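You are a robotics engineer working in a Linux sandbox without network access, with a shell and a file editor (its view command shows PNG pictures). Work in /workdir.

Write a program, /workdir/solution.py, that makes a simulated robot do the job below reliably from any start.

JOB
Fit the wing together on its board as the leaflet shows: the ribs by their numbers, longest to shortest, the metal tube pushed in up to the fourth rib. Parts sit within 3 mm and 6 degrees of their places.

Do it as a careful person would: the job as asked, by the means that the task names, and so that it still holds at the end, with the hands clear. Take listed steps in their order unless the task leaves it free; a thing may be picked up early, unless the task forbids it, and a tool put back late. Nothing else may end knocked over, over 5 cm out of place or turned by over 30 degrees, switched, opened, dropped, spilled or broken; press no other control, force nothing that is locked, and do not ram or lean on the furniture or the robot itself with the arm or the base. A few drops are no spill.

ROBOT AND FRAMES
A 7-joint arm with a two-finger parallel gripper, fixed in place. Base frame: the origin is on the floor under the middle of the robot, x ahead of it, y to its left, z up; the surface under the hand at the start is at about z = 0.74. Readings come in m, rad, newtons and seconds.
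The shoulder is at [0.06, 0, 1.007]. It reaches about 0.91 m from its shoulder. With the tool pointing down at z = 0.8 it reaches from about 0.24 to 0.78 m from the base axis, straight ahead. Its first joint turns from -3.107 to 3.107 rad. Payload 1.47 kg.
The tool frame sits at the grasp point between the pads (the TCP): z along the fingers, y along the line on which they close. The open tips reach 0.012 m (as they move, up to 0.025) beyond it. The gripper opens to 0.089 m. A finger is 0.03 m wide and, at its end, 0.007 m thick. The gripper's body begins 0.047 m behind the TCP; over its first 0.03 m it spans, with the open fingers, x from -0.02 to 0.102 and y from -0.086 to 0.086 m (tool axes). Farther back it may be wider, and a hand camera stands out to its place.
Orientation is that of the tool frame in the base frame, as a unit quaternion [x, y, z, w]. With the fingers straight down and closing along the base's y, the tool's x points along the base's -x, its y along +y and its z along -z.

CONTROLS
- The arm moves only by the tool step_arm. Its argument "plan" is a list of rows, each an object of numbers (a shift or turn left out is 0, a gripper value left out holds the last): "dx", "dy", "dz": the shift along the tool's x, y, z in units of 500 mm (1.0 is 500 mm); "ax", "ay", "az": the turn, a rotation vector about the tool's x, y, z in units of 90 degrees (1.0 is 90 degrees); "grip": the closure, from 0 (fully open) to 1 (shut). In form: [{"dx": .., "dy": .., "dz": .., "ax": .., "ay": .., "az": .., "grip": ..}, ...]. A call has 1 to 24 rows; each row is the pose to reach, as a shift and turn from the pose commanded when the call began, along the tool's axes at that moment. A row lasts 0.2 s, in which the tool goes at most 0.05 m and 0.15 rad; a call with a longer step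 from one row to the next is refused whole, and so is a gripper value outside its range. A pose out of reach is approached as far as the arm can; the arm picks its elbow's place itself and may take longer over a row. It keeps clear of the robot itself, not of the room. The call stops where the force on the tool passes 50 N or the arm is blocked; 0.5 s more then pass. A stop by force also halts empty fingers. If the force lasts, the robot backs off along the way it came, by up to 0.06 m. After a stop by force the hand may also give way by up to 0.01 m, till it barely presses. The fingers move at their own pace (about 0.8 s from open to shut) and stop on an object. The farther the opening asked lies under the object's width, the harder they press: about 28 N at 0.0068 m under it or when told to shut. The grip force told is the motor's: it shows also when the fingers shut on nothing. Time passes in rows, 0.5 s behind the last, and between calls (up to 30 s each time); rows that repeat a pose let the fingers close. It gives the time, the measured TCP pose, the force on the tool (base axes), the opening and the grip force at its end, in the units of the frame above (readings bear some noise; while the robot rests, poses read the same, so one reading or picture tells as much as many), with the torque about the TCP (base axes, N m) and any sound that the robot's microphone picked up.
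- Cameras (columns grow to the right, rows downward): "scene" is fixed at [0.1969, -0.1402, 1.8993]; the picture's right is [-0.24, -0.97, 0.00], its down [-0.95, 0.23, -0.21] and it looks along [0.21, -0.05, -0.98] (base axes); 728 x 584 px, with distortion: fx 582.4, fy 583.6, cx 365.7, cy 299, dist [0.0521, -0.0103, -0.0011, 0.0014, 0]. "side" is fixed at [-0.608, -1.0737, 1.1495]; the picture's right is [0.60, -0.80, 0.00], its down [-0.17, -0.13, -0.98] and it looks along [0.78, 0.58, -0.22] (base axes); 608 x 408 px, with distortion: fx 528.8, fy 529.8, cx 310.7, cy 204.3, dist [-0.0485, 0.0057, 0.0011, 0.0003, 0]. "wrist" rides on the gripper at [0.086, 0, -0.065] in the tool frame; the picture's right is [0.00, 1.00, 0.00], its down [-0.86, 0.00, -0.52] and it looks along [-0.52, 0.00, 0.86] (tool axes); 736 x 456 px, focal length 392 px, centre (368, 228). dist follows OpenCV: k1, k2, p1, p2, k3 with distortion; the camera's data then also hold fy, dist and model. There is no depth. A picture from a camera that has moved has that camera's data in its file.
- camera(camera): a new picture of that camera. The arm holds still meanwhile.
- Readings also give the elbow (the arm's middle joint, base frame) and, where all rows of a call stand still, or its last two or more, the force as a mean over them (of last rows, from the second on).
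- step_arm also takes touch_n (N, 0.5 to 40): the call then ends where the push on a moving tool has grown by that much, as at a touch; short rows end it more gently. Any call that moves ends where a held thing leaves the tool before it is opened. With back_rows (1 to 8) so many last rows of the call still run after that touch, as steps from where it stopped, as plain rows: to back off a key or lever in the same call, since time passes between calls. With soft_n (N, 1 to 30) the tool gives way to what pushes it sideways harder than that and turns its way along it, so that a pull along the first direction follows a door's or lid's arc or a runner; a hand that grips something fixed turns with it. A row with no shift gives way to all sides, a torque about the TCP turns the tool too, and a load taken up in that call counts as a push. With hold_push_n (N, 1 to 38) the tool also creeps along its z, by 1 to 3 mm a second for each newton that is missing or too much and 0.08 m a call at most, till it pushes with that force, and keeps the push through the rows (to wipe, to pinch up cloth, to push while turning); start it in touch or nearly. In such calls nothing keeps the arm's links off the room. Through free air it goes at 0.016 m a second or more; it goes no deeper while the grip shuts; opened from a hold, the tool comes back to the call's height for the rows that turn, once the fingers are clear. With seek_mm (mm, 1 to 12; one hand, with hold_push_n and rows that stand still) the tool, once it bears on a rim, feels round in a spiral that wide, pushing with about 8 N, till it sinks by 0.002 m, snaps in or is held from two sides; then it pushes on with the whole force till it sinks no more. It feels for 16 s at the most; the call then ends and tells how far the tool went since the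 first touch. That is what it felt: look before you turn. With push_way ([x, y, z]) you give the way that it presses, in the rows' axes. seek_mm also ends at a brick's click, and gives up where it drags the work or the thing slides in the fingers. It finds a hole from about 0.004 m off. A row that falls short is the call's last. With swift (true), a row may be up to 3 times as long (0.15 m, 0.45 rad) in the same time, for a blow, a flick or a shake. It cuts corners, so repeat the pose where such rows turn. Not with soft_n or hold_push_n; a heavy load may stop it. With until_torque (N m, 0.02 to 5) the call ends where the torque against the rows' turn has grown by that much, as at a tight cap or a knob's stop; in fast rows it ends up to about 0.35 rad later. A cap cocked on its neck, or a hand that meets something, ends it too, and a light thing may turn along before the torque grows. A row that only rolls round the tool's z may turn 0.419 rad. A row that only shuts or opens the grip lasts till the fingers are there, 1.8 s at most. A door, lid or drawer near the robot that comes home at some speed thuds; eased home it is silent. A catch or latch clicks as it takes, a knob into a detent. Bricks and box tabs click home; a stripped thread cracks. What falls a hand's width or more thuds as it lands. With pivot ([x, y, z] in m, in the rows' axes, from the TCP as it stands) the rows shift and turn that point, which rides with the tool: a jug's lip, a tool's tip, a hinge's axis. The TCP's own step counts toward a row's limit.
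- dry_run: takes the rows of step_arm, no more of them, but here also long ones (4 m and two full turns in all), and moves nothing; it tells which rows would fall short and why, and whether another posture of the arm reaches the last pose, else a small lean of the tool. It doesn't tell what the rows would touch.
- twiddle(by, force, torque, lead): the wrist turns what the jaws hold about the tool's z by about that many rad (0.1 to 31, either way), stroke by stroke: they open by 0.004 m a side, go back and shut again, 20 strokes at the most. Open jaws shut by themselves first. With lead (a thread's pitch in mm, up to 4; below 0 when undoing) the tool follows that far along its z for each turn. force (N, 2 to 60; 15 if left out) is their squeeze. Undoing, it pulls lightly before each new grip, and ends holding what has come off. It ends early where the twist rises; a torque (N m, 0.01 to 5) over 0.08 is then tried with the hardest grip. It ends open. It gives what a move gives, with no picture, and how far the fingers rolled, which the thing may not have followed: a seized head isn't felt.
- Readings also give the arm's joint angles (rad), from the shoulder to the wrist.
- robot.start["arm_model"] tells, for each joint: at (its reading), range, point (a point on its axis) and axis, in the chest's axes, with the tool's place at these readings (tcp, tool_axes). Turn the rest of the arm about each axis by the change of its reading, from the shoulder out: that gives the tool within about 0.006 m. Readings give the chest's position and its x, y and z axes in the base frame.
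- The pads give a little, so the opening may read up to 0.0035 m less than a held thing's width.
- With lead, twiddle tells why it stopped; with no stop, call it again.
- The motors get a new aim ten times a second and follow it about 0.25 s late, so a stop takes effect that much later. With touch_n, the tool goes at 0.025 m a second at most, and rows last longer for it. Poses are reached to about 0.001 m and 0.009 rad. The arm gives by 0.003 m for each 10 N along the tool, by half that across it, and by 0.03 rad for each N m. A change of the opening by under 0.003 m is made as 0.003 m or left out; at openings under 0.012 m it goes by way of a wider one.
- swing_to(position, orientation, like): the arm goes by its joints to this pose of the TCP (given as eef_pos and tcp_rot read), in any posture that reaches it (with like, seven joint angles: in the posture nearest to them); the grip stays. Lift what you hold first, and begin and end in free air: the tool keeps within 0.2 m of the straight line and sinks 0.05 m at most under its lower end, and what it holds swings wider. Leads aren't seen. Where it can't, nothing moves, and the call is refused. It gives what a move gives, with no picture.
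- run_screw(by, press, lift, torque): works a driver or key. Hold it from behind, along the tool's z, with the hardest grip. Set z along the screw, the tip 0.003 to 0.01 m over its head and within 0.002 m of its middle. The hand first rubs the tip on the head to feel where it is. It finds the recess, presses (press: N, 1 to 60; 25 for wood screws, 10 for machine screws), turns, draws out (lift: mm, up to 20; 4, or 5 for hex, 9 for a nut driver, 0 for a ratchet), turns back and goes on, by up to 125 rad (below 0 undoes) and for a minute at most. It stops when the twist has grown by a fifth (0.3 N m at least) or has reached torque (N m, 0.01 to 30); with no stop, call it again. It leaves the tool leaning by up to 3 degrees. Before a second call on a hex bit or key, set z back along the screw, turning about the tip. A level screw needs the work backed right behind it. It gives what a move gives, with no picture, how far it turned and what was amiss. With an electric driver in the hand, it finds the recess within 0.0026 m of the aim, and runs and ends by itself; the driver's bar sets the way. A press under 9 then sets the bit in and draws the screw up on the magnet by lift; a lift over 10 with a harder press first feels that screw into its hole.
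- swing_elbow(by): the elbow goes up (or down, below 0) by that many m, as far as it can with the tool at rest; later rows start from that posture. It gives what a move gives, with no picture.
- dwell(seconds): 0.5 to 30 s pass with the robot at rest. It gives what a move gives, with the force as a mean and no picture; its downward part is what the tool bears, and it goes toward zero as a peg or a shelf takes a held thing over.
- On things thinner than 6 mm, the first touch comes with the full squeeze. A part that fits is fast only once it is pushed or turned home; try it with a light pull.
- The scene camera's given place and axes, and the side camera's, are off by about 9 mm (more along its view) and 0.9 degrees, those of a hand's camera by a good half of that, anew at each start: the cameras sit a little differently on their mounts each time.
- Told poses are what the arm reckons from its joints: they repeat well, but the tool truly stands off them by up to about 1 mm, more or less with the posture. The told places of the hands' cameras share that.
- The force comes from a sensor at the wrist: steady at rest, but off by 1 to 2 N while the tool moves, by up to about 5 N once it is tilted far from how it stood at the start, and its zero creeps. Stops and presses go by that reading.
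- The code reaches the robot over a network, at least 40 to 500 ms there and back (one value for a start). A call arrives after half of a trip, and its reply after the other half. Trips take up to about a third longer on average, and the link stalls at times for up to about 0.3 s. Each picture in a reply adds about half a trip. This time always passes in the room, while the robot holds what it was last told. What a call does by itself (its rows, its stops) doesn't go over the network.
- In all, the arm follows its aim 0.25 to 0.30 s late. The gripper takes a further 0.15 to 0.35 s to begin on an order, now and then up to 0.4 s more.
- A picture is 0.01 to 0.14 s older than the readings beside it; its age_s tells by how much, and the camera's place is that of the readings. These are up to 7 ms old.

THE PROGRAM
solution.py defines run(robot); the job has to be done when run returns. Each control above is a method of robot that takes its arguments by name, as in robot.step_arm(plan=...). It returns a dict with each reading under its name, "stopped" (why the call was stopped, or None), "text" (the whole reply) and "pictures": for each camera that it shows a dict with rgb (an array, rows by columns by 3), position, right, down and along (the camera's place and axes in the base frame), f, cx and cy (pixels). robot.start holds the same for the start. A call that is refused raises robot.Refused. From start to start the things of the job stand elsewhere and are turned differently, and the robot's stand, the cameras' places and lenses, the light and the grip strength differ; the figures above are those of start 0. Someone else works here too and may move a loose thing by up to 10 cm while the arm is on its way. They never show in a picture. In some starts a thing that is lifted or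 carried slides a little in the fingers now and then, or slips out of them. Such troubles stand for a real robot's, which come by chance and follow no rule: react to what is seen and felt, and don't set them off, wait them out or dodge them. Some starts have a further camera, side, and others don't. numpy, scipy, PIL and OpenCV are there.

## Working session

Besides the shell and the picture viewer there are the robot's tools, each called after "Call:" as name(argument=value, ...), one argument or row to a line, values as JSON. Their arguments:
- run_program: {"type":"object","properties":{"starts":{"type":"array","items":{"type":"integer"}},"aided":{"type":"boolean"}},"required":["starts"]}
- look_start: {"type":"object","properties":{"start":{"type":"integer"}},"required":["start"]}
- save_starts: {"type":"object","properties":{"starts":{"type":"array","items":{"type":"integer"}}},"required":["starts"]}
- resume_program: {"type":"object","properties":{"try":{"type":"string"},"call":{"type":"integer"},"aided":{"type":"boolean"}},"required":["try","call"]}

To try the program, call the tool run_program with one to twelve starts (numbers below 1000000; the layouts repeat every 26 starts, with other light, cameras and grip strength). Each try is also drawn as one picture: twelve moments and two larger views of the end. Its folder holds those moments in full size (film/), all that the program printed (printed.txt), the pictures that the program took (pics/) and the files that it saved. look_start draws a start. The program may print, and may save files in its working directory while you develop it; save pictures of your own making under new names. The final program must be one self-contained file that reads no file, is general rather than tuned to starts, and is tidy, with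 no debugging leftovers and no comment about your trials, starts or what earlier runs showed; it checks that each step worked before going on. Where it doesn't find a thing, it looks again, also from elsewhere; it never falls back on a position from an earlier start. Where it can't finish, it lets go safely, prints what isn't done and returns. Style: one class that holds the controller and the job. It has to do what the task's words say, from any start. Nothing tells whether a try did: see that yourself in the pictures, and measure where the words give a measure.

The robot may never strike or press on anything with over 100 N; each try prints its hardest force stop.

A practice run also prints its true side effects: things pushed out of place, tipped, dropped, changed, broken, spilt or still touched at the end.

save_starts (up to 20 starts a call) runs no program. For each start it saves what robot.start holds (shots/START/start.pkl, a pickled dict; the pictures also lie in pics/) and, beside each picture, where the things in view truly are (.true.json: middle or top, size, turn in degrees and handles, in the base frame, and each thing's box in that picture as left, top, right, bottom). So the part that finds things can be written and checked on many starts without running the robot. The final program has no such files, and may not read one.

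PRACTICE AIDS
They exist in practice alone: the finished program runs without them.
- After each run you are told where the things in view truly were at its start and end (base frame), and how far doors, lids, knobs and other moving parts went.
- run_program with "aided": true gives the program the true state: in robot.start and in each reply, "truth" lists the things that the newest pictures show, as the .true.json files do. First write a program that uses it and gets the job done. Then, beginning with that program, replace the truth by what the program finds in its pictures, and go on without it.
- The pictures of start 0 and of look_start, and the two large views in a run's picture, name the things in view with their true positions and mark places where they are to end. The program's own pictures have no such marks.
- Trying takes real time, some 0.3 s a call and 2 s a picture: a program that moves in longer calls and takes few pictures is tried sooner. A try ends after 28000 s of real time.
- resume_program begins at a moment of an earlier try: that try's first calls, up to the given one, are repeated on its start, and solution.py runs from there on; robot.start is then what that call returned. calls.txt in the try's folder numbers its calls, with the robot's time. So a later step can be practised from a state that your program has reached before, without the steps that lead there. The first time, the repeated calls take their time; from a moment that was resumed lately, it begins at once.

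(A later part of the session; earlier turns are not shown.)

View /workdir/v/a.png

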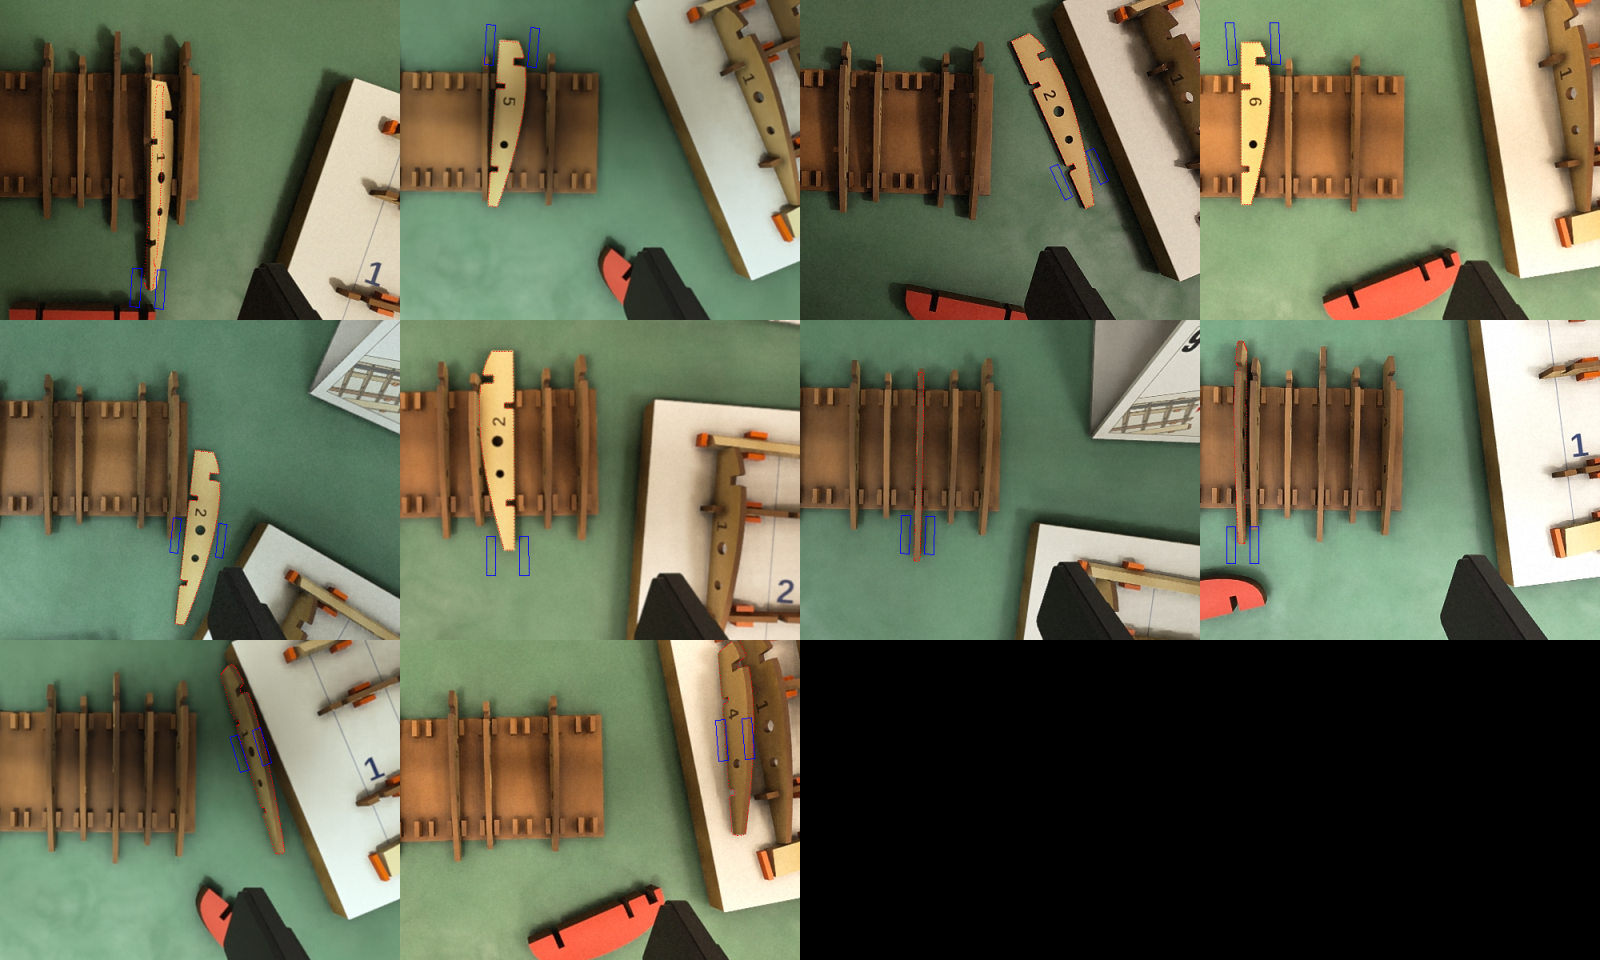

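```bash
cd /workdir && wc -l src/* && cat build.sh && cat src/a_geometry.py
```

```text
  327 src/a_geometry.py
  249 src/b_vision.py
  264 src/c_find.py
  604 src/d_robot.py
   94 src/x_dev.py
   21 src/y_exp.py
   96 src/y_phys.py
   59 src/y_survey.py
 1714 total
cd /workdir && cat src/a_geometry.py src/b_vision.py src/c_find.py src/d_robot.py src/x_dev.py > solution.py && python -m pyflakes solution.py 2>/dev/null; python -c "import ast;ast.parse(open('/workdir/solution.py').read())"
"""Assembles the glider wing on its building board.

Lengths are in mm and poses are 4 x 4 matrices.  The board's frame has its origin in the middle
of the top face, x (u) from root to tip and y (v) toward the leading edge.  A part's frame has
its origin in the middle of its underside, x along it and y across it, where the fingers close.
"""
from copy import copy
from itertools import product
from types import SimpleNamespace

import cv2
import numpy as np
from scipy.spatial.transform import Rotation

TABLE_Z = 740.0
BOARD_Z = 760.0
RACK_Z = 744.0
REST_Z = 752.0
SHOULDER = np.array([60.0, 0.0, 1007.0])
FULL_OPENING = 88.9
CAMERA_TILT = 0.5429
CRUISE_Z = 865.0
TIPPING = 1.134
ATTEMPTS = 10


# ---------------------------------------------------------------- poses

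def pose(x=0.0, y=0.0, z=0.0, yaw=0.0, pitch=0.0, roll=0.0):
    matrix = np.eye(4)
    matrix[:3, :3] = Rotation.from_euler('ZYX', [yaw, pitch, roll]).as_matrix()
    matrix[:3, 3] = x, y, z
    return matrix


def twist(step):
    """The pose made of a shift (mm) and a rotation vector (mrad)."""
    matrix = np.eye(4)
    matrix[:3, :3] = cv2.Rodrigues(np.array(step[3:], float) / 1000)[0]
    matrix[:3, 3] = step[:3]
    return matrix


def untwist(matrix):
    return np.r_[matrix[:3, 3], Rotation.from_matrix(matrix[:3, :3]).as_rotvec() * 1000]


def inverse(matrix):
    result = np.eye(4)
    result[:3, :3] = matrix[:3, :3].T
    result[:3, 3] = -matrix[:3, :3].T @ matrix[:3, 3]
    return result


def apply(matrix, points):
    return np.asarray(points, float) @ matrix[:3, :3].T + matrix[:3, 3]


def shifted(matrix, step):
    result = matrix.copy()
    result[:3, 3] += step
    return result


def raised(matrix, height):
    return shifted(matrix, (0, 0, height))


def wrap(angle):
    return (angle + np.pi) % (2 * np.pi) - np.pi


def heading_of(matrix):
    return np.arctan2(matrix[1, 0], matrix[0, 0])


def bearing_of(point):
    return np.arctan2(point[1] - SHOULDER[1], point[0] - SHOULDER[0])


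def hand(point, heading, lean=0.0, roll=0.0):
    """The tool pointing down, its camera toward heading and its fingers leaning that way."""
    return pose(*point, heading, -lean, np.pi + roll)


def fingertip(opening):
    """How far the fingertips reach beyond the TCP."""
    return np.sqrt(55.0 ** 2 - (35.465 - (FULL_OPENING - opening) / 2) ** 2) - 30.0


CAMERA = pose(86, 0, -65, 0, -CAMERA_TILT) @ pose(yaw=np.pi / 2)
HAND = np.array([(0, 0, 25), (115, 25, -60), (115, -25, -60), (115, 0, -110), (0, 70, -50), (0, -70, -50),
                 (0, 0, -150), (0, 0, -300)])


def aimed(tool, point, distance):
    """The tool's pose, shifted so that the camera looks straight at a point."""
    return shifted(tool, point - apply(tool @ CAMERA, (0, 0, distance)))


def viewpoint(point, distance, heading, lean):
    return aimed(hand(point, heading, lean), point, distance)


def strain(tool):
    """How hard a pose is for the arm: 0 when easy, over 1 at the end of its reach or of its wrist's turn."""
    wrist = apply(tool, (0, 0, -247)) - SHOULDER
    axial = wrist @ tool[:3, 2]
    stretch = np.hypot(axial, np.sqrt(wrist @ wrist - axial ** 2) - 76)
    turn = abs(wrap(heading_of(tool) - bearing_of(tool[:3, 3])))
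    return max(0.0, (stretch - 600) / 40, (230 - stretch) / 40, (turn - 2.3) / 0.6) ** 2 + 10 * (stretch > 644)


def path(start, end, stride):
    """Poses from start to end, a row apart, turning the way that the wrist's last joint allows."""
    ends = []
    for matrix in (start, end):
        yaw, pitch, roll = Rotation.from_matrix(matrix[:3, :3]).as_euler('ZYX')
        bearing = bearing_of(matrix[:3, 3])
        ends.append(np.r_[matrix[:3, 3], bearing + wrap(yaw - bearing), pitch, roll % (2 * np.pi)])
    change = ends[1] - ends[0]
    turn = abs(change[3]) * 0.4 + np.linalg.norm(change[3:]) * 0.6 + np.linalg.norm(change[4:]) * 0.5
    count = int(np.ceil(max(np.linalg.norm(change[:3]) / stride, turn / 0.14, 1e-6)))
    return [pose(*(ends[0] + change * (k + 1) / count)) for k in range(count)]


def trail(start, targets, stride):
    """Poses from start through all targets."""
    poses = [start]
    for target in targets:
        if np.abs(target - poses[-1]).max() > 1e-6:
            poses += path(poses[-1], target, stride)
    return poses[1:] or [start]


def nearest_on_path(poses, point):
    """The pose along a path of poses that lies nearest to a point."""
    options = []
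    for start, end in zip(poses, poses[1:]):
        step = untwist(inverse(start) @ end)
        share = apply(inverse(start), point) @ step[:3] / max(step[:3] @ step[:3], 1e-9)
        options.append(start @ twist(step * np.clip(share, 0, 1)))
    return min(options, key=lambda option: np.linalg.norm(option[:3, 3] - point))


# ---------------------------------------------------------------- shapes

def prism(outline, axis, low, high, spacing=2.5):
    """A polygon drawn out along an axis, with sample points on all its edges."""
    outline = np.array(outline, float)
    sides = np.roll(outline, -1, 0) - outline
    turn = np.sign(np.sum(outline[:, 0] * sides[:, 1] - outline[:, 1] * sides[:, 0]))
    normals = np.insert(turn * sides[:, ::-1] * [1, -1], axis, 0, 1)
    normals /= np.linalg.norm(normals, axis=1)[:, None]
    near, far = np.insert(outline, axis, low, 1), np.insert(outline, axis, high, 1)
    cap = np.eye(3)[axis]
    faces, samples = [near, far], []
    for i in range(len(outline)):
        j = (i + 1) % len(outline)
        faces.append(np.array([near[i], near[j], far[j], far[i]]))
        for a, b, first, second in ((near[i], near[j], normals[i], -cap), (far[i], far[j], normals[i], cap),
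                                    (near[i], far[i], normals[i], normals[i - 1])):
            length = np.linalg.norm(b - a)
            count = max(1, round(length / (spacing if length > 30 else spacing / 2)) - 1)
            for share in (np.arange(count) + 1) / (count + 1):
                samples.append([a + (b - a) * share, (b - a) / length, first, second])
    return SimpleNamespace(faces=faces, samples=np.array(samples), corners=np.vstack([near, far]))


def moved(shape, matrix):
    samples = shape.samples @ matrix[:3, :3].T
    samples[:, 0] += matrix[:3, 3]
    return SimpleNamespace(faces=[apply(matrix, face) for face in shape.faces], samples=samples,
                           corners=apply(matrix, shape.corners))


def joined(shapes):
    return SimpleNamespace(faces=[face for shape in shapes for face in shape.faces],
                           samples=np.vstack([shape.samples for shape in shapes]),
                           corners=np.vstack([shape.corners for shape in shapes]))


def slot(middle, width, mouth, floor):
    """Corners of a square slot, from low x to high x."""
    a, b = middle - width / 2, middle + width / 2
    return [(a, mouth), (a, floor), (b, floor), (b, mouth)]


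def chord(u):
    return 190 - 6 * (u + 159) / 44


def spar_shape(height, sweep):
    top = []
    for x in np.arange(-154, 155, 44) / np.cos(sweep):
        top += [(x - 3.1, height), (x - 2.2, height - 2), (x - 2.2, height / 2),
                (x + 2.2, height / 2), (x + 2.2, height - 2), (x + 3.1, height)]
    bottom = [(-166, 0)] + slot(-44, 9.2, 0, 3) + [(168, 0)]
    return prism(bottom + [(168, height)] + top[::-1] + [(-166, height)], 1, -2, 2)


def rib_top(c, x):
    s = ((c - 34) / 2 + 10.65 - x) / c
    return 1.4 * c * (0.2969 * np.sqrt(s) - 0.126 * s - 0.3516 * s ** 2 + 0.2843 * s ** 3 - 0.1015 * s ** 4)


def rib_shape(c):
    half, main = (c - 34) / 2, 0.22 * c - 6.35
    notch, floor = main + 20, rib_top(c, main + 20) - 9
    bottom = [(-half, 0)] + slot(main - 0.4 * c, 4.8, 0, 6) + slot(main, 4.6, 0, 7) + [(half, 0)]
    nose = [(x, rib_top(c, x)) for x in np.linspace(half, notch + 4.2, 4)]
    dip = [(notch + 3.25, floor + 7), (notch + 3.25, floor), (notch - 3.25, floor), (notch - 3.25, floor + 7.5)]
    back = [(x, rib_top(c, x)) for x in np.linspace(notch - 4.2, -half, 13)]
    return prism(bottom + nose + dip + back, 1, -2, 2)


def tip_shape(low=0.0):
    flat = slot(-32.6, 5.4, 15, 2.5) + slot(26.1, 4.6, 15, 2.5) + slot(46.1, 7.5, 15, 6)
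    arc = [(55.25, 15), (55.1, 9), (54, 4.4), (52, 0.6), (48, -3.5), (44, -6.25), (40, -8.3), (30, -11.6),
           (20, -13.55), (10, -14.65)]
    return prism(flat + arc + [(0, -15)] + [(-x, y) for x, y in arc[::-1]], 2, low, 16)


def box_outline(width, height):
    return [(-width / 2, 0), (width / 2, 0), (width / 2, height), (-width / 2, height)]


def make_part(name, kind, body, place, tips, spots, rolls=(), face=None):
    """A part with its place on the board.

    tips is the height above its underside to which the fingertips go, spots are the points along it where
    the fingers find room at that place, and rolls are the angles by which it can fall over.
    """
    length, width, height = np.ptp(body.corners, axis=0)
    part = SimpleNamespace(name=name, kind=kind, material=kind, body=body, shape=face or body, place=place,
                           length=length, width=width, height=height, roll=0.0, offset=np.eye(4),
                           tips=tips, spots={spot: abs(spot - spots[0]) / 150 for spot in spots}, crowding={},
                           balance=0.05 * length * (kind == 'rib'), crosswise=False,
                           pose=None, last_seen=None, blocked=[], fitted=False)
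    part.fallen = [posture_of(part, roll) for roll in np.radians(rolls)]
    return part


def resting(body, roll):
    """The pose that rolls a body and lays it centred on the plane z = 0."""
    _, y, z = apply(pose(roll=roll), body.corners).T
    return pose(0, -(y.min() + y.max()) / 2, -z.min(), roll=roll)


def posture_of(part, roll):
    """A part that has rolled by an angle, as a part of its own; its place is where it can be laid down."""
    posture = copy(part)
    posture.roll, posture.offset, posture.tips = roll, resting(part.body, roll), None
    posture.body = posture.shape = moved(part.body, posture.offset)
    _, posture.width, posture.height = np.ptp(posture.body.corners, axis=0)
    steps = np.arange(-part.length / 2 - 5, part.length / 2 + 5, 1.0)
    posture.spots = {spot: abs(spot - part.balance) / 100 + 2 * (abs(spot - part.balance) > 9)
                     for spot in steps[np.round(steps - part.balance) % (8 if part.kind == 'rib' else 24) == 0]}
    if part.kind == 'spar':
        posture.material = 'rib'
    elif part.kind == 'rib' and roll:
        side, (u, v, _) = 2 * np.sign(roll), part.place[:3, 3]
        posture.shape = moved(prism(part.body.faces[0][:, ::2], 1, side - 0.01, side + 0.01), posture.offset)
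        posture.material, posture.place = 'face', pose(np.clip(u + 8, -140, 146), v, 13, np.pi / 2)
    elif part.kind != 'rib':
        posture.crosswise, posture.place = True, pose(-5, -7, 12.6, -np.pi / 2, 0.0296)
        posture.spots = {135: 0, -135: 0, 150: 0.3, -150: 0.3, 0: 4}
    return posture


def section(part, spot):
    """The middle and the width of a part where the fingers close on it, and the height that their tips go to."""
    x, y, z = part.body.samples[:, 0].T
    near = abs(x - spot) < 15
    y, z = y[near], z[near]
    tips = z.min() - 1 if np.ptp(y) > 10 else max(z.min() - 1, z.max() - 14)
    return (y.min() + y.max()) / 2, np.ptp(y), tips if part.tips is None else part.tips


def make_parts():
    """The parts in the leaflet's order."""
    nose = prism([(-4.5, 0), (3, 0), (4.5, 2), (4.5, 5.5), (1.8, 10.2), (-4.5, 14)], 0, -167, 167)
    wedge = prism([(11, 0), (11, 8), (-11, 4), (-11, 0)], 0, -167, 167)
    tube = prism([(4 * np.cos(a), 4 + 4 * np.sin(a)) for a in np.arange(16) * np.pi / 8], 0, -85, 85)
    spar_spots, edge_spots = (0, -18, 24, 55, -72, 80, -103, 103), (0, -24, 24, -55, 55, -80, 80, -103, 103)
    ribs = [make_part(f'rib {i + 1}', 'rib', rib_shape(chord(u)), pose(u, 46.35 - 0.22 * chord(u), 0, np.pi / 2),
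                      7, (max(0, 10 - 3 * i), -6), (90, -90)) for i, u in enumerate(range(-159, 150, 44))]
    return [
        make_part('main spar', 'spar', spar_shape(14, 0), pose(-5, 40), 4, spar_spots, (90, -90)),
        make_part('rear spar', 'spar', spar_shape(12, 0.05449), pose(-5, -27.6, 0, 0.05449), 3.5, spar_spots, (90, -90)),
        make_part('leading edge', 'edge', nose, pose(-5, 82.82, 0, -0.03816), 0.5, edge_spots, (90, -120)),
        make_part('trailing edge', 'edge', wedge, pose(-5, -70.68, 0, 0.09787), -1.2, edge_spots, (90, -90)),
        *ribs,
        make_part('carbon spar', 'carbon', prism(box_outline(6, 9), 0, -160, 160), pose(-5, 60, 12.5, 0, 0.021),
                  2, (0, -44, 44, -88, 88), (90,)),
        make_part('tip block', 'tip', tip_shape(), pose(166.7, 13.9, 0, np.pi / 2), 11, (0,), face=tip_shape(15.99)),
        make_part('tube', 'tube', tube, pose(-114, 13, 8), -1, (-28, -12))]


def jig_blocks(parts):
    """The orange blocks that are glued to the board."""
    def block(length, top, at):
        return moved(prism([(0, 0), (5, 0), (5, top), (1.5, top), (0, top - 1.5)], 0, -length / 2, length / 2), at)

    blocks = []
    for part in parts[:4]:
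        top = 7 if part.height > 10 else 4.5
        for x in np.array([-132, 132]) / part.place[0, 0]:
            for turn in (0, np.pi):
                blocks.append(block(12, top, part.place @ pose(x, yaw=turn) @ pose(y=part.width / 2 + 0.35)))
        if part.kind == 'spar':
            blocks.append(moved(prism(box_outline(16, 2.6), 0, -4, 4), part.place @ pose(-44)))
        else:
            for turn in (-np.pi / 2, np.pi / 2):
                blocks.append(block(part.width, top, part.place @ pose(yaw=turn) @ pose(y=167.5)))
    return blocks + [block(16, 7, pose(182.4, 14, 0, -np.pi / 2))]


def plan_lines():
    """Sample points and directions on the lines that are printed on the board."""
    ends = [((u, 40 + 0.28 * chord(u), 0), (u, 40 - 0.72 * chord(u), 0)) for u in range(-159, 150, 44)]
    ends += [((-170, 40 + k * chord(-170), 0), (160, 40 + k * chord(160), 0)) for k in (0, -0.4, 0.28, -0.72)]
    samples = []
    for a, b in np.array(ends, float):
        length = np.linalg.norm(b - a)
        samples += [[a + (b - a) * s / length - [0, 0.17, 0], (b - a) / length] for s in np.arange(1.5, length, 3)]
    return np.array(samples)
```

```bash
cd /workdir && cat src/b_vision.py
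```

```text
# ---------------------------------------------------------------- pictures

TABLE_TINT = np.array([-0.28, -0.21])


def tint_of(colours):
    """Log ratios of red and of blue to green."""
    logs = np.log(colours + 4)
    return logs[..., 0] - logs[..., 1], logs[..., 2] - logs[..., 1]


def white_balance(rgb):
    """Gains that give the green table its true tint, or None if the picture shows no table."""
    colours = cv2.blur(rgb, (5, 5))[::4, ::4].reshape(-1, 3).astype(np.float32)
    red, blue = tint_of(colours)
    green = (red < -0.06) & (blue < -0.08) & (red + blue < -0.33) & (colours[:, 1] > 40)
    if green.mean() < 0.05:
        return None
    shift = TABLE_TINT - [np.median(red[green]), np.median(blue[green])]
    return np.exp([shift[0], 0, shift[1]]).astype(np.float32)


def is_table(colours):
    red, blue = tint_of(colours)
    return (red < -0.1) & (blue < -0.05) & (colours[..., 1] > 12)


def is_paper(colours, white):
    """Whether colours can be those of the board's paper, which looks warmer in the shade of wood."""
    red, blue = tint_of(colours)
    level = colours[..., 1] / white
    return (red - blue < np.interp(level, (0.3, 0.75), (0.42, 0.19))) & (red > -0.13) & (level > 0.2)


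def is_kind(colours, kind, white):
    """Whether colours can be those of a part of this kind."""
    red, blue = tint_of(colours)
    if kind == 'sheet':
        return is_paper(colours, white)
    if kind == 'block':
        return (red > 0.3) & (red - blue > 0.7)
    if kind == 'tip':
        return (red > 0.5) & (blue > -0.4) & (colours[..., 0] > 0.25 * white)
    if kind == 'carbon':
        return (red > -0.1) & (red - blue < 0.2) & (colours[..., 1] < 0.55 * white)
    if kind == 'tube':
        return (red > -0.1) & (red - blue < 0.2)
    if kind == 'face':
        return (red > 0) & (red < 0.26) & (red - blue > 0.25) & (colours[..., 1] > 0.45 * white)
    if kind == 'edge':
        return (red > -0.04) & (red < 0.3) & (red - blue > 0.12) & (colours[..., 1] > 0.2 * white)
    return (red > 0.02) & (red < 0.62) & (red - blue > 0.25)


def make_view(picture, position, opening, gains):
    """A picture with the tool's pose; the picture's axes tell the tool's turn more finely than the readings."""
    axes = Rotation.from_matrix(np.array([picture['right'], picture['down'], picture['along']]).T).as_matrix()
    tool = pose(*position)
    tool[:3, :3] = axes @ CAMERA[:3, :3].T
    rgb = np.asarray(picture['rgb']).astype(np.float32)
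    image = rgb * gains
    burnt = (rgb[..., 0] > 248) & (image[..., 2] < 0.85 * image[..., 1])
    image[burnt, 0] = np.maximum(image[burnt, 0], 1.08 * image[burnt, 1])
    table = is_table(cv2.blur(image, (3, 3)))
    white = min(250.0, 1.75 * np.median(image[..., 1][table])) if table.mean() > 0.01 else 200.0
    return SimpleNamespace(image=image, camera=tool @ CAMERA, tool=tool, opening=opening, white=white,
                           focal=picture['f'], centre=np.array([picture['cx'], picture['cy']]) - 0.5)


def project(view, points):
    """Pixels of points that are given in the camera's frame."""
    return points[..., :2] / np.maximum(points[..., 2:], 5) * view.focal + view.centre


def paint(view, shape, relation, scale=1):
    """The mask of a shape whose pose in the camera's frame is relation."""
    mask = np.zeros(np.array(view.image.shape[:2]) * scale, np.uint8)
    for face in shape.faces:
        points = apply(relation, face)
        if points[:, 2].min() < 10:
            points = clip_near(points)
        if len(points):
            pixels = (project(view, points) + 0.5) * scale - 0.5
            cv2.fillPoly(mask, [np.round(pixels * 16).astype(np.int32)], 1, shift=4)
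    return mask


def clip_near(points, near=10):
    kept = []
    for a, b in zip(points, np.roll(points, -1, 0)):
        if a[2] >= near:
            kept.append(a)
        if (a[2] >= near) != (b[2] >= near):
            kept.append(a + (b - a) * (near - a[2]) / (b[2] - a[2]))
    return np.array(kept)


def unhidden(view, mount):
    """The mask of the pixels that the fingers leave free."""
    end, half = fingertip(view.opening), view.opening / 2
    fingers = [prism([(side * half, end), (side * (half + 7.5), end), (side * (half + 9), end - 17),
                      (side * (half + 13), end - 17), (side * (half + 24), end - 70), (side * half, end - 70)],
                     0, -15.5, 15.5, 50) for side in (-1, 1)]
    mask = paint(view, joined(fingers), inverse(CAMERA @ mount))
    mask[[0, -1]] = 0
    free = cv2.dilate(mask, np.ones((9, 9), np.uint8)) == 0
    free[:2], free[-2:], free[:, :2], free[:, -2:] = False, False, False, False
    return free


def read_mask(mask, pixels):
    """A mask's values at pixels; False outside the picture."""
    cells = np.round(pixels).astype(int)
    inside = (cells >= 0).all(-1) & (cells < mask.shape[::-1]).all(-1)
    cells = np.where(inside[..., None], cells, 0)
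    return inside & (mask[cells[..., 1], cells[..., 0]] > 0)


def read_image(view, pixels):
    pixels = pixels.astype(np.float32)
    return cv2.remap(view.image, pixels[..., 0], pixels[..., 1], cv2.INTER_LINEAR, borderMode=cv2.BORDER_REPLICATE)


def crosswise(view, points, directions, relation):
    """Pixels of points on edges, and unit vectors across those edges in the picture."""
    pixels = project(view, apply(relation, points))
    along = project(view, apply(relation, points + 0.1 * directions)) - pixels
    along /= np.linalg.norm(along, axis=1)[:, None] + 1e-12
    return pixels, along[:, ::-1] * [1, -1]


def outline(view, shape, relation):
    """The visible points of a shape's outline: in its frame, as pixels, and their outward normals."""
    eye = inverse(relation)[:3, 3]
    points, directions, first, second = shape.samples.transpose(1, 0, 2)
    rim = ((eye - points) * first).sum(1) * ((eye - points) * second).sum(1) < 0
    rim &= apply(relation, points)[:, 2] > 20
    points = points[rim]
    pixels, normals = crosswise(view, points, directions[rim], relation)
    mask = paint(view, shape, relation, 2)
    ahead, behind = (read_mask(mask, (pixels + side * normals) * 2 + 0.5) for side in (1.2, -1.2))
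    normals[ahead] *= -1
    keep = (ahead != behind) & read_mask(view.free, pixels)
    return points[keep], pixels[keep], normals[keep]


def profiles(view, pixels, normals, offsets, spread=1):
    """Colours along the normals, and whether the fingers leave them free."""
    spots = pixels[:, None] + normals[:, None] * offsets[:, None]
    sideways = (normals[:, ::-1] * [1, -1])[:, None]
    colours = np.mean([read_image(view, spots + k * sideways) for k in range(-spread, spread + 1)], 0)
    return colours, read_mask(view.free, spots)


NO_MARKS = np.zeros((0, 3)), np.zeros((0, 2)), np.zeros((0, 2))


def contrast(inner, outer):
    """Weights that tell two lights apart, mainly by tint, as shading changes their brightness."""
    change, mean = outer - inner, outer + inner
    share = (change * mean).sum(-1, keepdims=True) / ((mean * mean).sum(-1, keepdims=True) + 1e-12)
    weights = change - 0.96 * share * mean
    return weights, np.maximum((weights * change).sum(-1), 1e-12)


def outline_marks(view, shape, kind, relation, reach):
    """Points of a shape's outline, each with the nearest place where the picture shows that outline."""
    points, pixels, normals = outline(view, shape, relation)
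    if not len(points):
        return NO_MARKS
    offsets = np.arange(-reach - 4, reach + 4.1, 0.5)
    colours, free = profiles(view, pixels, normals, offsets)
    body = is_kind(colours, kind, view.white) & free
    if kind == 'tip':
        ground = colours[..., 0] - colours[..., 1] < 0.15 * view.white
    elif kind == 'face':
        ground = ~body
    elif kind == 'sheet':
        ground = is_table(colours) | is_kind(colours, 'rib', view.white)
    else:
        ground = is_table(colours) | is_paper(colours, view.white) & read_mask(view.board, pixels)[:, None]
        if kind in ('carbon', 'tube'):
            ground |= is_kind(colours, 'rib', view.white)
        else:
            body &= ~ground
    ground &= free & ~body
    light = (colours / 255) ** 2.2
    at = np.arange(8, len(offsets) - 8)
    steep = contrast(np.roll(light, 2, 1), np.roll(light, -2, 1))[1]
    edge = (steep[:, at] >= steep[:, at - 1]) & (steep[:, at] > steep[:, at + 1])
    edge &= steep[:, at] > 0.12 * contrast(light[:, at - 6], light[:, at + 6])[1]
    edge &= (ground[:, at + 4] | ground[:, at + 7]) & (body[:, at - 3] | body[:, at - 6]) & ~ground[:, at - 3]
    found = edge.any(1)
    best = at[np.where(edge, np.abs(offsets[at]), np.inf).argmin(1)][found]
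    window = np.take_along_axis(light[found], (best[:, None] + np.arange(-5, 6))[..., None], 1)
    inner, outer = window[:, :2].mean(1), window[:, -2:].mean(1)
    weights, total = contrast(inner, outer)
    level = ((window - inner[:, None]) * weights[:, None]).sum(2) / total[:, None]
    shift = offsets[best] - 2.75 + 0.5 * (1 - np.clip(2 * level - 0.5, 0, 1)).sum(1)
    return points[found], pixels[found] + normals[found] * shift[:, None], normals[found]


def line_marks(view, lines, relation, reach):
    """Points of the printed lines, each with the place where the picture shows a line."""
    pixels, normals = crosswise(view, lines[:, 0], lines[:, 1], relation)
    keep = read_mask(view.free, pixels) & (apply(relation, lines[:, 0])[:, 2] > 20)
    if not keep.any():
        return NO_MARKS
    points, pixels, normals = lines[keep, 0], pixels[keep], normals[keep]
    offsets = np.arange(-reach - 4, reach + 4.1, 0.5)
    colours, free = profiles(view, pixels, normals, offsets, 3)
    red = colours[..., 0]
    paper = is_paper(colours, view.white) & free
    depth = np.minimum(red[:, :-14], red[:, 14:]) - red[:, 7:-7]
    depth *= paper[:, :-14] & paper[:, 14:] & (np.abs(red[:, :-14] - red[:, 14:]) < 0.06 * view.white)
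    depth *= colours[:, 7:-7, 2] > red[:, 7:-7] - 0.04 * view.white
    best, rows = depth.argmax(1), np.arange(len(depth))
    window = np.take_along_axis(red, best[:, None] + np.arange(15), 1)
    ink = np.clip(np.linspace(window[:, 0], window[:, -1], 15, axis=1) - window, 0, None) ** 2
    shift = offsets[best] + 0.5 * (ink * np.arange(15)).sum(1) / (ink.sum(1) + 1e-6)
    found = depth[rows, best] > 0.03 * view.white
    return points[found], (pixels + normals * shift[:, None])[found], normals[found]


def adjust(views, relate, gauge, spreads, reaches):
    """Fits unknowns so that a model meets the pictures.

    relate(unknowns) gives the model's pose in each camera's frame, gauge(view, relation, reach) the marks,
    and spreads how far each unknown may be from zero.  Also returns how many marks agree.
    """
    spreads = np.array(spreads, float)
    unknowns = np.zeros(len(spreads))

    def misses(values):
        return np.concatenate([((project(view, apply(relation, points)) - pixels) * normals).sum(1)
                               for view, relation, (points, pixels, normals) in zip(views, relate(values), marks)])

    for reach in reaches:
        marks = [gauge(view, relation, reach) for view, relation in zip(views, relate(unknowns))]
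        now = misses(unknowns)
        slopes = np.array([misses(unknowns + step) - now for step in np.eye(len(spreads)) * 0.1]).T * 10
        step = np.zeros(len(spreads))
        for scale in np.geomspace(reach, reach / 5, 5):
            weighted = slopes.T / (1 + ((now + slopes @ step) / scale) ** 2)
            step = -np.linalg.solve(weighted @ slopes + np.diag(spreads ** -2), weighted @ now + unknowns / spreads ** 2)
        unknowns = unknowns + step
    return unknowns, int((np.abs(misses(unknowns)) < 1.0).sum())
```

```bash
cd /workdir && cat src/c_find.py
```

```text
# ---------------------------------------------------------------- finding things

def on_plane(view, pixels, height):
    """Where the rays through pixels meet a level plane."""
    rays = np.c_[(pixels - view.centre) / view.focal, np.ones(len(pixels))] @ view.camera[:3, :3].T
    return view.camera[:3, 3] + rays * ((height - view.camera[2, 3]) / np.minimum(rays[:, 2], -0.05))[:, None]


def match_blocks(view, blocks):
    """The board's rough pose from the pattern of its orange blocks, or None."""
    colours = cv2.blur(view.image, (2, 2))
    red, blue = tint_of(colours)
    orange = (red > 0.4) & (blue < -0.4) & (colours[..., 0] > 0.4 * view.white) & view.free
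    _, _, stats, middles = cv2.connectedComponentsWithStats(orange.astype(np.uint8))
    spots = on_plane(view, middles[stats[:, 4] >= 5][1:], BOARD_Z + 4)[:, :2]
    if not 6 <= len(spots) <= 120:
        return None
    spots = spots[:, 0] + 1j * spots[:, 1]
    model = np.array([complex(*block.corners.mean(0)[:2]) for block in blocks])
    best, result = 5.5, None
    for yaw in np.radians(np.arange(0, 360, 1.5)):
        shifts = (spots[:, None] - model * np.exp(1j * yaw))
        trials = shifts.ravel()
        scores = np.exp(-np.abs(shifts - trials[:, None, None]).min(2) ** 2 / 50).sum(1)
        if scores.max() > best:
            best, middle = scores.max(), trials[scores.argmax()]
            result = pose(middle.real, middle.imag, BOARD_Z, yaw)
    return result


def materials(view):
    """A map of the picture for each material: 1 where it shows, -1 where something else does, 0 where unknown."""
    colours = cv2.GaussianBlur(view.image, (0, 0), 0.7)
    table = is_table(colours) & view.free
    if table.mean() > 0.02:
        weight = cv2.blur(table.astype(np.float32), (81, 81))[..., None]
        light = cv2.blur(colours * table[..., None], (81, 81)) + 0.03 * np.median(colours[table], 0)
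        colours = colours * (weight + 0.03) / light * np.exp([TABLE_TINT[0], 0, TABLE_TINT[1]]) * 115
    red, blue = tint_of(colours)
    level, warmth = colours[..., 1] / 200, red - blue
    pale = (red > -0.11) & (blue < -0.14) & (warmth > 0.1) & (level > 0.6)
    grey = (red > -0.1) & (warmth < 0.23) & ~pale
    span = np.ones((int(16 * view.focal / (view.camera[2, 3] - BOARD_Z)) | 1,) * 2, np.uint8)
    beyond = cv2.morphologyEx((grey & view.free & (view.board == 0)).astype(np.uint8), cv2.MORPH_OPEN, span)
    beyond = cv2.morphologyEx(cv2.dilate(beyond, span), cv2.MORPH_CLOSE, span, iterations=3) > 0
    scarlet = (red > 0.5) & (blue > -0.48 * red) & (level > 0.08)
    wood = ((red > -0.02) & (warmth > 0.2) | pale) & (red < 0.72) & ~scarlet
    wood &= ~(is_paper(colours, 200) & (view.board > 0))
    masks = dict(rib=wood, edge=wood & (red < 0.19) & (level > 0.6) & (warmth < 0.8),
                 spar=wood & ((red > 0.16) | (level < 0.6)), face=wood & (red < 0.26) & (level > 0.5), tip=scarlet,
                 carbon=grey & (level < np.where(view.board, 0.4, 0.75)) | (level < 0.17) & (warmth < 0.4),
                 tube=grey & (level > 0.35) & (view.board == 0))
    return {kind: np.where(mask & ~beyond, 1, -1).astype(np.float32) * view.clear for kind, mask in masks.items()}


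def lay_flat(view, layer, height, cell):
    """A map of the picture as seen from above on a level plane, and the place of the map's middle."""
    middle = on_plane(view, view.centre[None], height)[0]
    half = int(min(1.15 * np.linalg.norm(middle - view.camera[:3, 3]), 500) / cell)
    grid = np.arange(-half, half + 1) * cell
    points = np.dstack([*np.meshgrid(grid, grid), np.zeros((len(grid),) * 2)]) + middle
    pixels = project(view, apply(view.seen, points)).astype(np.float32)
    return cv2.remap(layer, pixels[..., 0], pixels[..., 1], cv2.INTER_LINEAR), middle


def find_bars(view, layer, length, width, height, least, cell=2.0):
    """Poses of rectangles that are filled with a material and have little of it round them, best first."""
    flat, middle = lay_flat(view, layer, height, cell)
    half = len(flat) // 2
    inner = [int(size / cell) | 1 for size in (length - 4, width - 2)]
    boxes = [inner, (inner[0] + 14, inner[1]), (inner[0], inner[1] + 10), (inner[0], inner[1] + 14)]
    peaks = []
    for angle in np.arange(0, 180, 1.0 if length > 10 * width else 2.0):
        turned = cv2.warpAffine(flat, cv2.getRotationMatrix2D((half, half), angle, 1), flat.shape)
        bar, longer, wide, wider = (cv2.boxFilter(turned, -1, box, normalize=False) for box in boxes)
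        fill = bar / np.prod(inner)
        score = fill - 0.15 * (longer - bar) / (14 * inner[1]) - 0.4 * (wider - wide) / (4 * inner[0])
        score[fill < least] = 0
        while score.max() > least + 0.2:
            row, column = np.unravel_index(score.argmax(), score.shape)
            place = pose(*middle, np.radians(angle)) @ pose((column - half) * cell, (row - half) * cell)
            peaks.append((score[row, column], place))
            score[max(0, row - inner[1] - 4):row + inner[1] + 5] = 0
    found = []
    for _, place in sorted(peaks, key=lambda peak: -peak[0]):
        if not any(overlap(place, length, other, length, width + 12) for other in found):
            found.append(place)
    return found


def overlap(place, length, other, other_length, reach):
    """Whether a bar lies along another one, within a reach to either side."""
    x, y, _ = apply(inverse(other) @ place, np.outer(np.linspace(-0.5, 0.5, 9), (length, 0, 0))).T
    return ((abs(x) < other_length / 2) & (abs(y) < reach)).mean() > 0.3


def bar_size(part):
    """The rectangle that a part fills when seen from above."""
    if part.kind == 'tip':
        return 104, 24
    if part.material == 'face':
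        return part.length, 12
    return part.length, 22 if part.width > 20 else min(part.width, 6)


def fit(part, guess, views, spreads, reaches=(8, 4, 2.5, 2)):
    """The pose near a guess at which a part's outline meets the pictures, and how many of its points agree."""
    values, count = adjust(views, lambda x: [view.seen @ guess @ twist(x) for view in views],
                           lambda view, relation, reach: outline_marks(view, part.shape, part.material, relation, reach),
                           spreads, reaches)
    return guess @ twist(values), count


def cover(view, layer, shape, place):
    """The area of a shape's silhouette that shows a material, less the area that does not."""
    mask = paint(view, shape, view.seen @ place, 3)
    return float((cv2.resize(mask.astype(np.float32), layer.shape[::-1], interpolation=cv2.INTER_AREA) * layer).sum())


def likeness(view, layer, shape, place):
    """1 where a material fills a shape's silhouette and is nowhere round it, 0 where nothing sets it off."""
    mask = paint(view, shape, view.seen @ place)
    ring = cv2.dilate(mask, np.ones((9, 9), np.uint8)) > cv2.dilate(mask, np.ones((5, 5), np.uint8))
    if mask.sum() < 50 or not ring.any():
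        return 0.0
    return float(layer[mask > 0].mean() - layer[ring].mean()) / 2


def right_wood(part, view, place):
    """Tells the two spars apart: the main spar is of a yellower wood than the rear one."""
    inside = (cv2.erode(paint(view, part.shape, view.seen @ place), np.ones((3, 3), np.uint8)) > 0) & view.free
    if part.kind != 'spar' or not inside.any():
        return inside.any()
    red, blue = tint_of(view.image[inside])
    return (-np.median(blue) > 1.45 * np.median(red)) == (part.name == 'main spar')


def ends_show(view, part, place):
    """Whether both ends of a dark strip stand out against the paper."""
    points = [(side * (part.length / 2 + step), 0, part.height) for step in (-3, 3) for side in (-1, 1)]
    level = read_image(view, project(view, apply(view.seen @ place, points))[None])[0, :, 1]
    return (level[2:] > 1.25 * level[:2]).all()


def slid(view, place, height):
    """A pose moved along the camera's line of sight to another height."""
    eye, result = view.camera[:3, 3], place.copy()
    result[:3, 3] = eye + (place[:3, 3] - eye) * (height - eye[2]) / (place[2, 3] - eye[2])
    return result


def measure(part, guess, views, surfaces):
    """A part's pose from a wide and a close view; it is tried both ways round and on each surface."""
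    options = []
    for surface, turn in product(surfaces, (0,) if part.kind in ('carbon', 'tube') else (0, np.pi)):
        place = raised(slid(views[0], guess, surface + part.height / 2), -part.height / 2) @ pose(yaw=turn)
        if part.kind in ('spar', 'edge'):
            place, _ = fit(part, place, views, [4, 3, 4, 1, 40, 20], (14, 8, 4, 2.5))
            options.append(fit(part, place, views[1:], [2, 1, 1, 40 if part.kind == 'spar' else 1, 5, 5], (3, 2, 2)))
        else:
            place, _ = fit(part, place, views[1:], [4, 4, 0.01, 0.01, 0.01, 40], (14, 14, 8, 4, 2.5, 2))
            mismatch = np.linalg.norm((slid(views[0], guess, surface + part.height / 2) - place)[:2, 3])
            options.append((place, fit(part, place, views, [1, 1, 0.01, 0.01, 0.01, 5], (3, 2))[1] - 5 * mismatch))
    return max(options, key=lambda option: option[1])[0]


def roll_of(place):
    return np.arctan2(place[2, 1], place[2, 2])


def identify(parts, guess, views, surfaces):
    """The posture and pose that best explain a thing which may have fallen over or lie aslant.

    Also returns the share of its outline that the pictures bear out.
    """
    options = []
    for posture, surface, turn in product([p for part in parts for p in (part, *part.fallen)], surfaces, (0, np.pi)):
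        place = raised(slid(views[0], guess, surface + posture.height / 2), -posture.height / 2) @ pose(yaw=turn)
        roll = 200 if posture.material == 'face' else 5
        place, count = fit(posture, place, views, [4, 3, 4, roll, 40, 20], (14, 14, 8, 4, 2.5, 2))
        options.append((count * (abs(roll_of(place)) < 1.15), posture, place))
    count, posture, place = max(options, key=lambda option: option[0])
    return posture, place, count / max(1, sum(len(outline(view, posture.shape, view.seen @ place)[0]) for view in views))


def crowding(view, part, place, board):
    """For each spot along a part, the share of the room for the fingers that something else takes up."""
    shares = {}
    for spot in part.spots:
        middle, width, _ = section(part, spot)
        points = apply(place, [(spot + x, middle + side * (width / 2 + y), 0)
                               for x in range(-16, 17, 4) for y in (4, 7, 10, 14) for side in (-1, 1)])
        colours = read_image(view, project(view, apply(view.seen, points))[None])[0]
        u, v, z = apply(inverse(board), points).T
        beside_board = (abs(u) < 214) & (abs(v) < 121.5) & (z < -3)
        shares[spot] = 1 - ((is_table(colours) | is_paper(colours, view.white)) & ~beside_board).mean()
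    return shares


def upright(part, place):
    """A fitted pose without its roll, which the fingers take out, and without a pitch that is mere noise."""
    yaw, pitch, _ = Rotation.from_matrix(place[:3, :3]).as_euler('ZYX')
    middle = pose(*apply(place, (0, 0, part.height / 2)), yaw, pitch if abs(pitch) > 0.015 else 0)
    return middle @ pose(z=-part.height / 2)


def as_gripped(part, posture, place):
    """The posture, with its pose, that the fingers will hold when they close on a part that lies so."""
    if abs(roll_of(place)) > 0.25:
        roll = posture.roll + roll_of(place)
    elif posture.roll < -2 and place[2, 3] > BOARD_Z + 8:
        roll = -np.pi / 2
    else:
        posture.pose = upright(posture, place)
        return posture
    held = posture_of(part, roll)
    held.pose = place @ posture.offset @ inverse(held.offset)
    return held


def fit_rack(views, guess):
    """The rack's pose, and for each view a map of the wood that shows beyond its floor."""
    floor = SimpleNamespace(material='rib', shape=prism(box_outline(100, 4), 0, -106, 106))
    rack, _ = fit(floor, raised(guess, TABLE_Z - guess[2, 3]), views, [4, 4, 0.01, 0.01, 0.01, 30], (12, 6, 3, 2))
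    return rack, [materials(view)['rib'] * (paint(view, floor.shape, view.seen @ rack) == 0) for view in views]


def read_rack(views, layers, rack, ribs):
    """The ribs that stand in the rack, each with its pose; they are told apart by their lengths."""
    scores, places = np.zeros((2, 8, len(ribs))), {}
    for way, slot_number, number in np.ndindex(scores.shape):
        guess = rack @ pose(26 * slot_number - 91, 0, RACK_Z - TABLE_Z, (way - 0.5) * np.pi)
        place, _ = fit(ribs[number], guess, views, [2, 1, 0.01, 0.01, 0.01, 8], (6, 2.5))
        places[way, slot_number, number] = place
        scores[way, slot_number, number] = sum(cover(view, layer, ribs[number].shape, place)
                                               for view, layer in zip(views, layers))
    scores[scores.max(2).sum(1).argmax()] += 40
    found = []
    for slot_number in range(8):
        way, number = np.unravel_index(scores[:, slot_number].argmax(), (2, len(ribs)))
        if scores[way, slot_number, number] > 150:
            found.append((ribs[number], places[way, slot_number, number]))
    return found


def find_stray(views, layers, rack, rib, others):
    """The pose of a rib that stands anywhere in the rack among the others, or None."""
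    layers = [layer * ~np.any([cv2.dilate(paint(view, other.shape, view.seen @ other.pose), np.ones((5, 5), np.uint8))
                               for other in others] + [0 * layer], 0) for view, layer in zip(views, layers)]
    steps = np.array(list(product(np.arange(-108, 109, 1.5), range(-54, 55, 3), [0]))) @ rack[:3, :3].T
    options = []
    for yaw in np.radians([-96, -93, -90, -87, -84, 84, 87, 90, 93, 96]):
        place = rack @ pose(z=RACK_Z - TABLE_Z, yaw=yaw)
        points = apply(place, rib.shape.samples[::4, 0] * [0.98, 0, 0.9] + [0, 0, 1]) + steps[:, None]
        scores = 0
        for view, layer in zip(views, layers):
            pixels = project(view, apply(view.seen, points)).astype(np.float32)
            scores += cv2.remap(layer, pixels[..., 0], pixels[..., 1], cv2.INTER_LINEAR).mean(1)
        options.append((scores.max(), shifted(place, steps[scores.argmax()])))
    score, place = max(options, key=lambda option: option[0])
    print('stray', round(float(score), 2))  #DEV
    return fit(rib, place, views, [3, 2, 1, 0.01, 10, 20], (6, 3, 2))[0] if score > 0.12 else None
```

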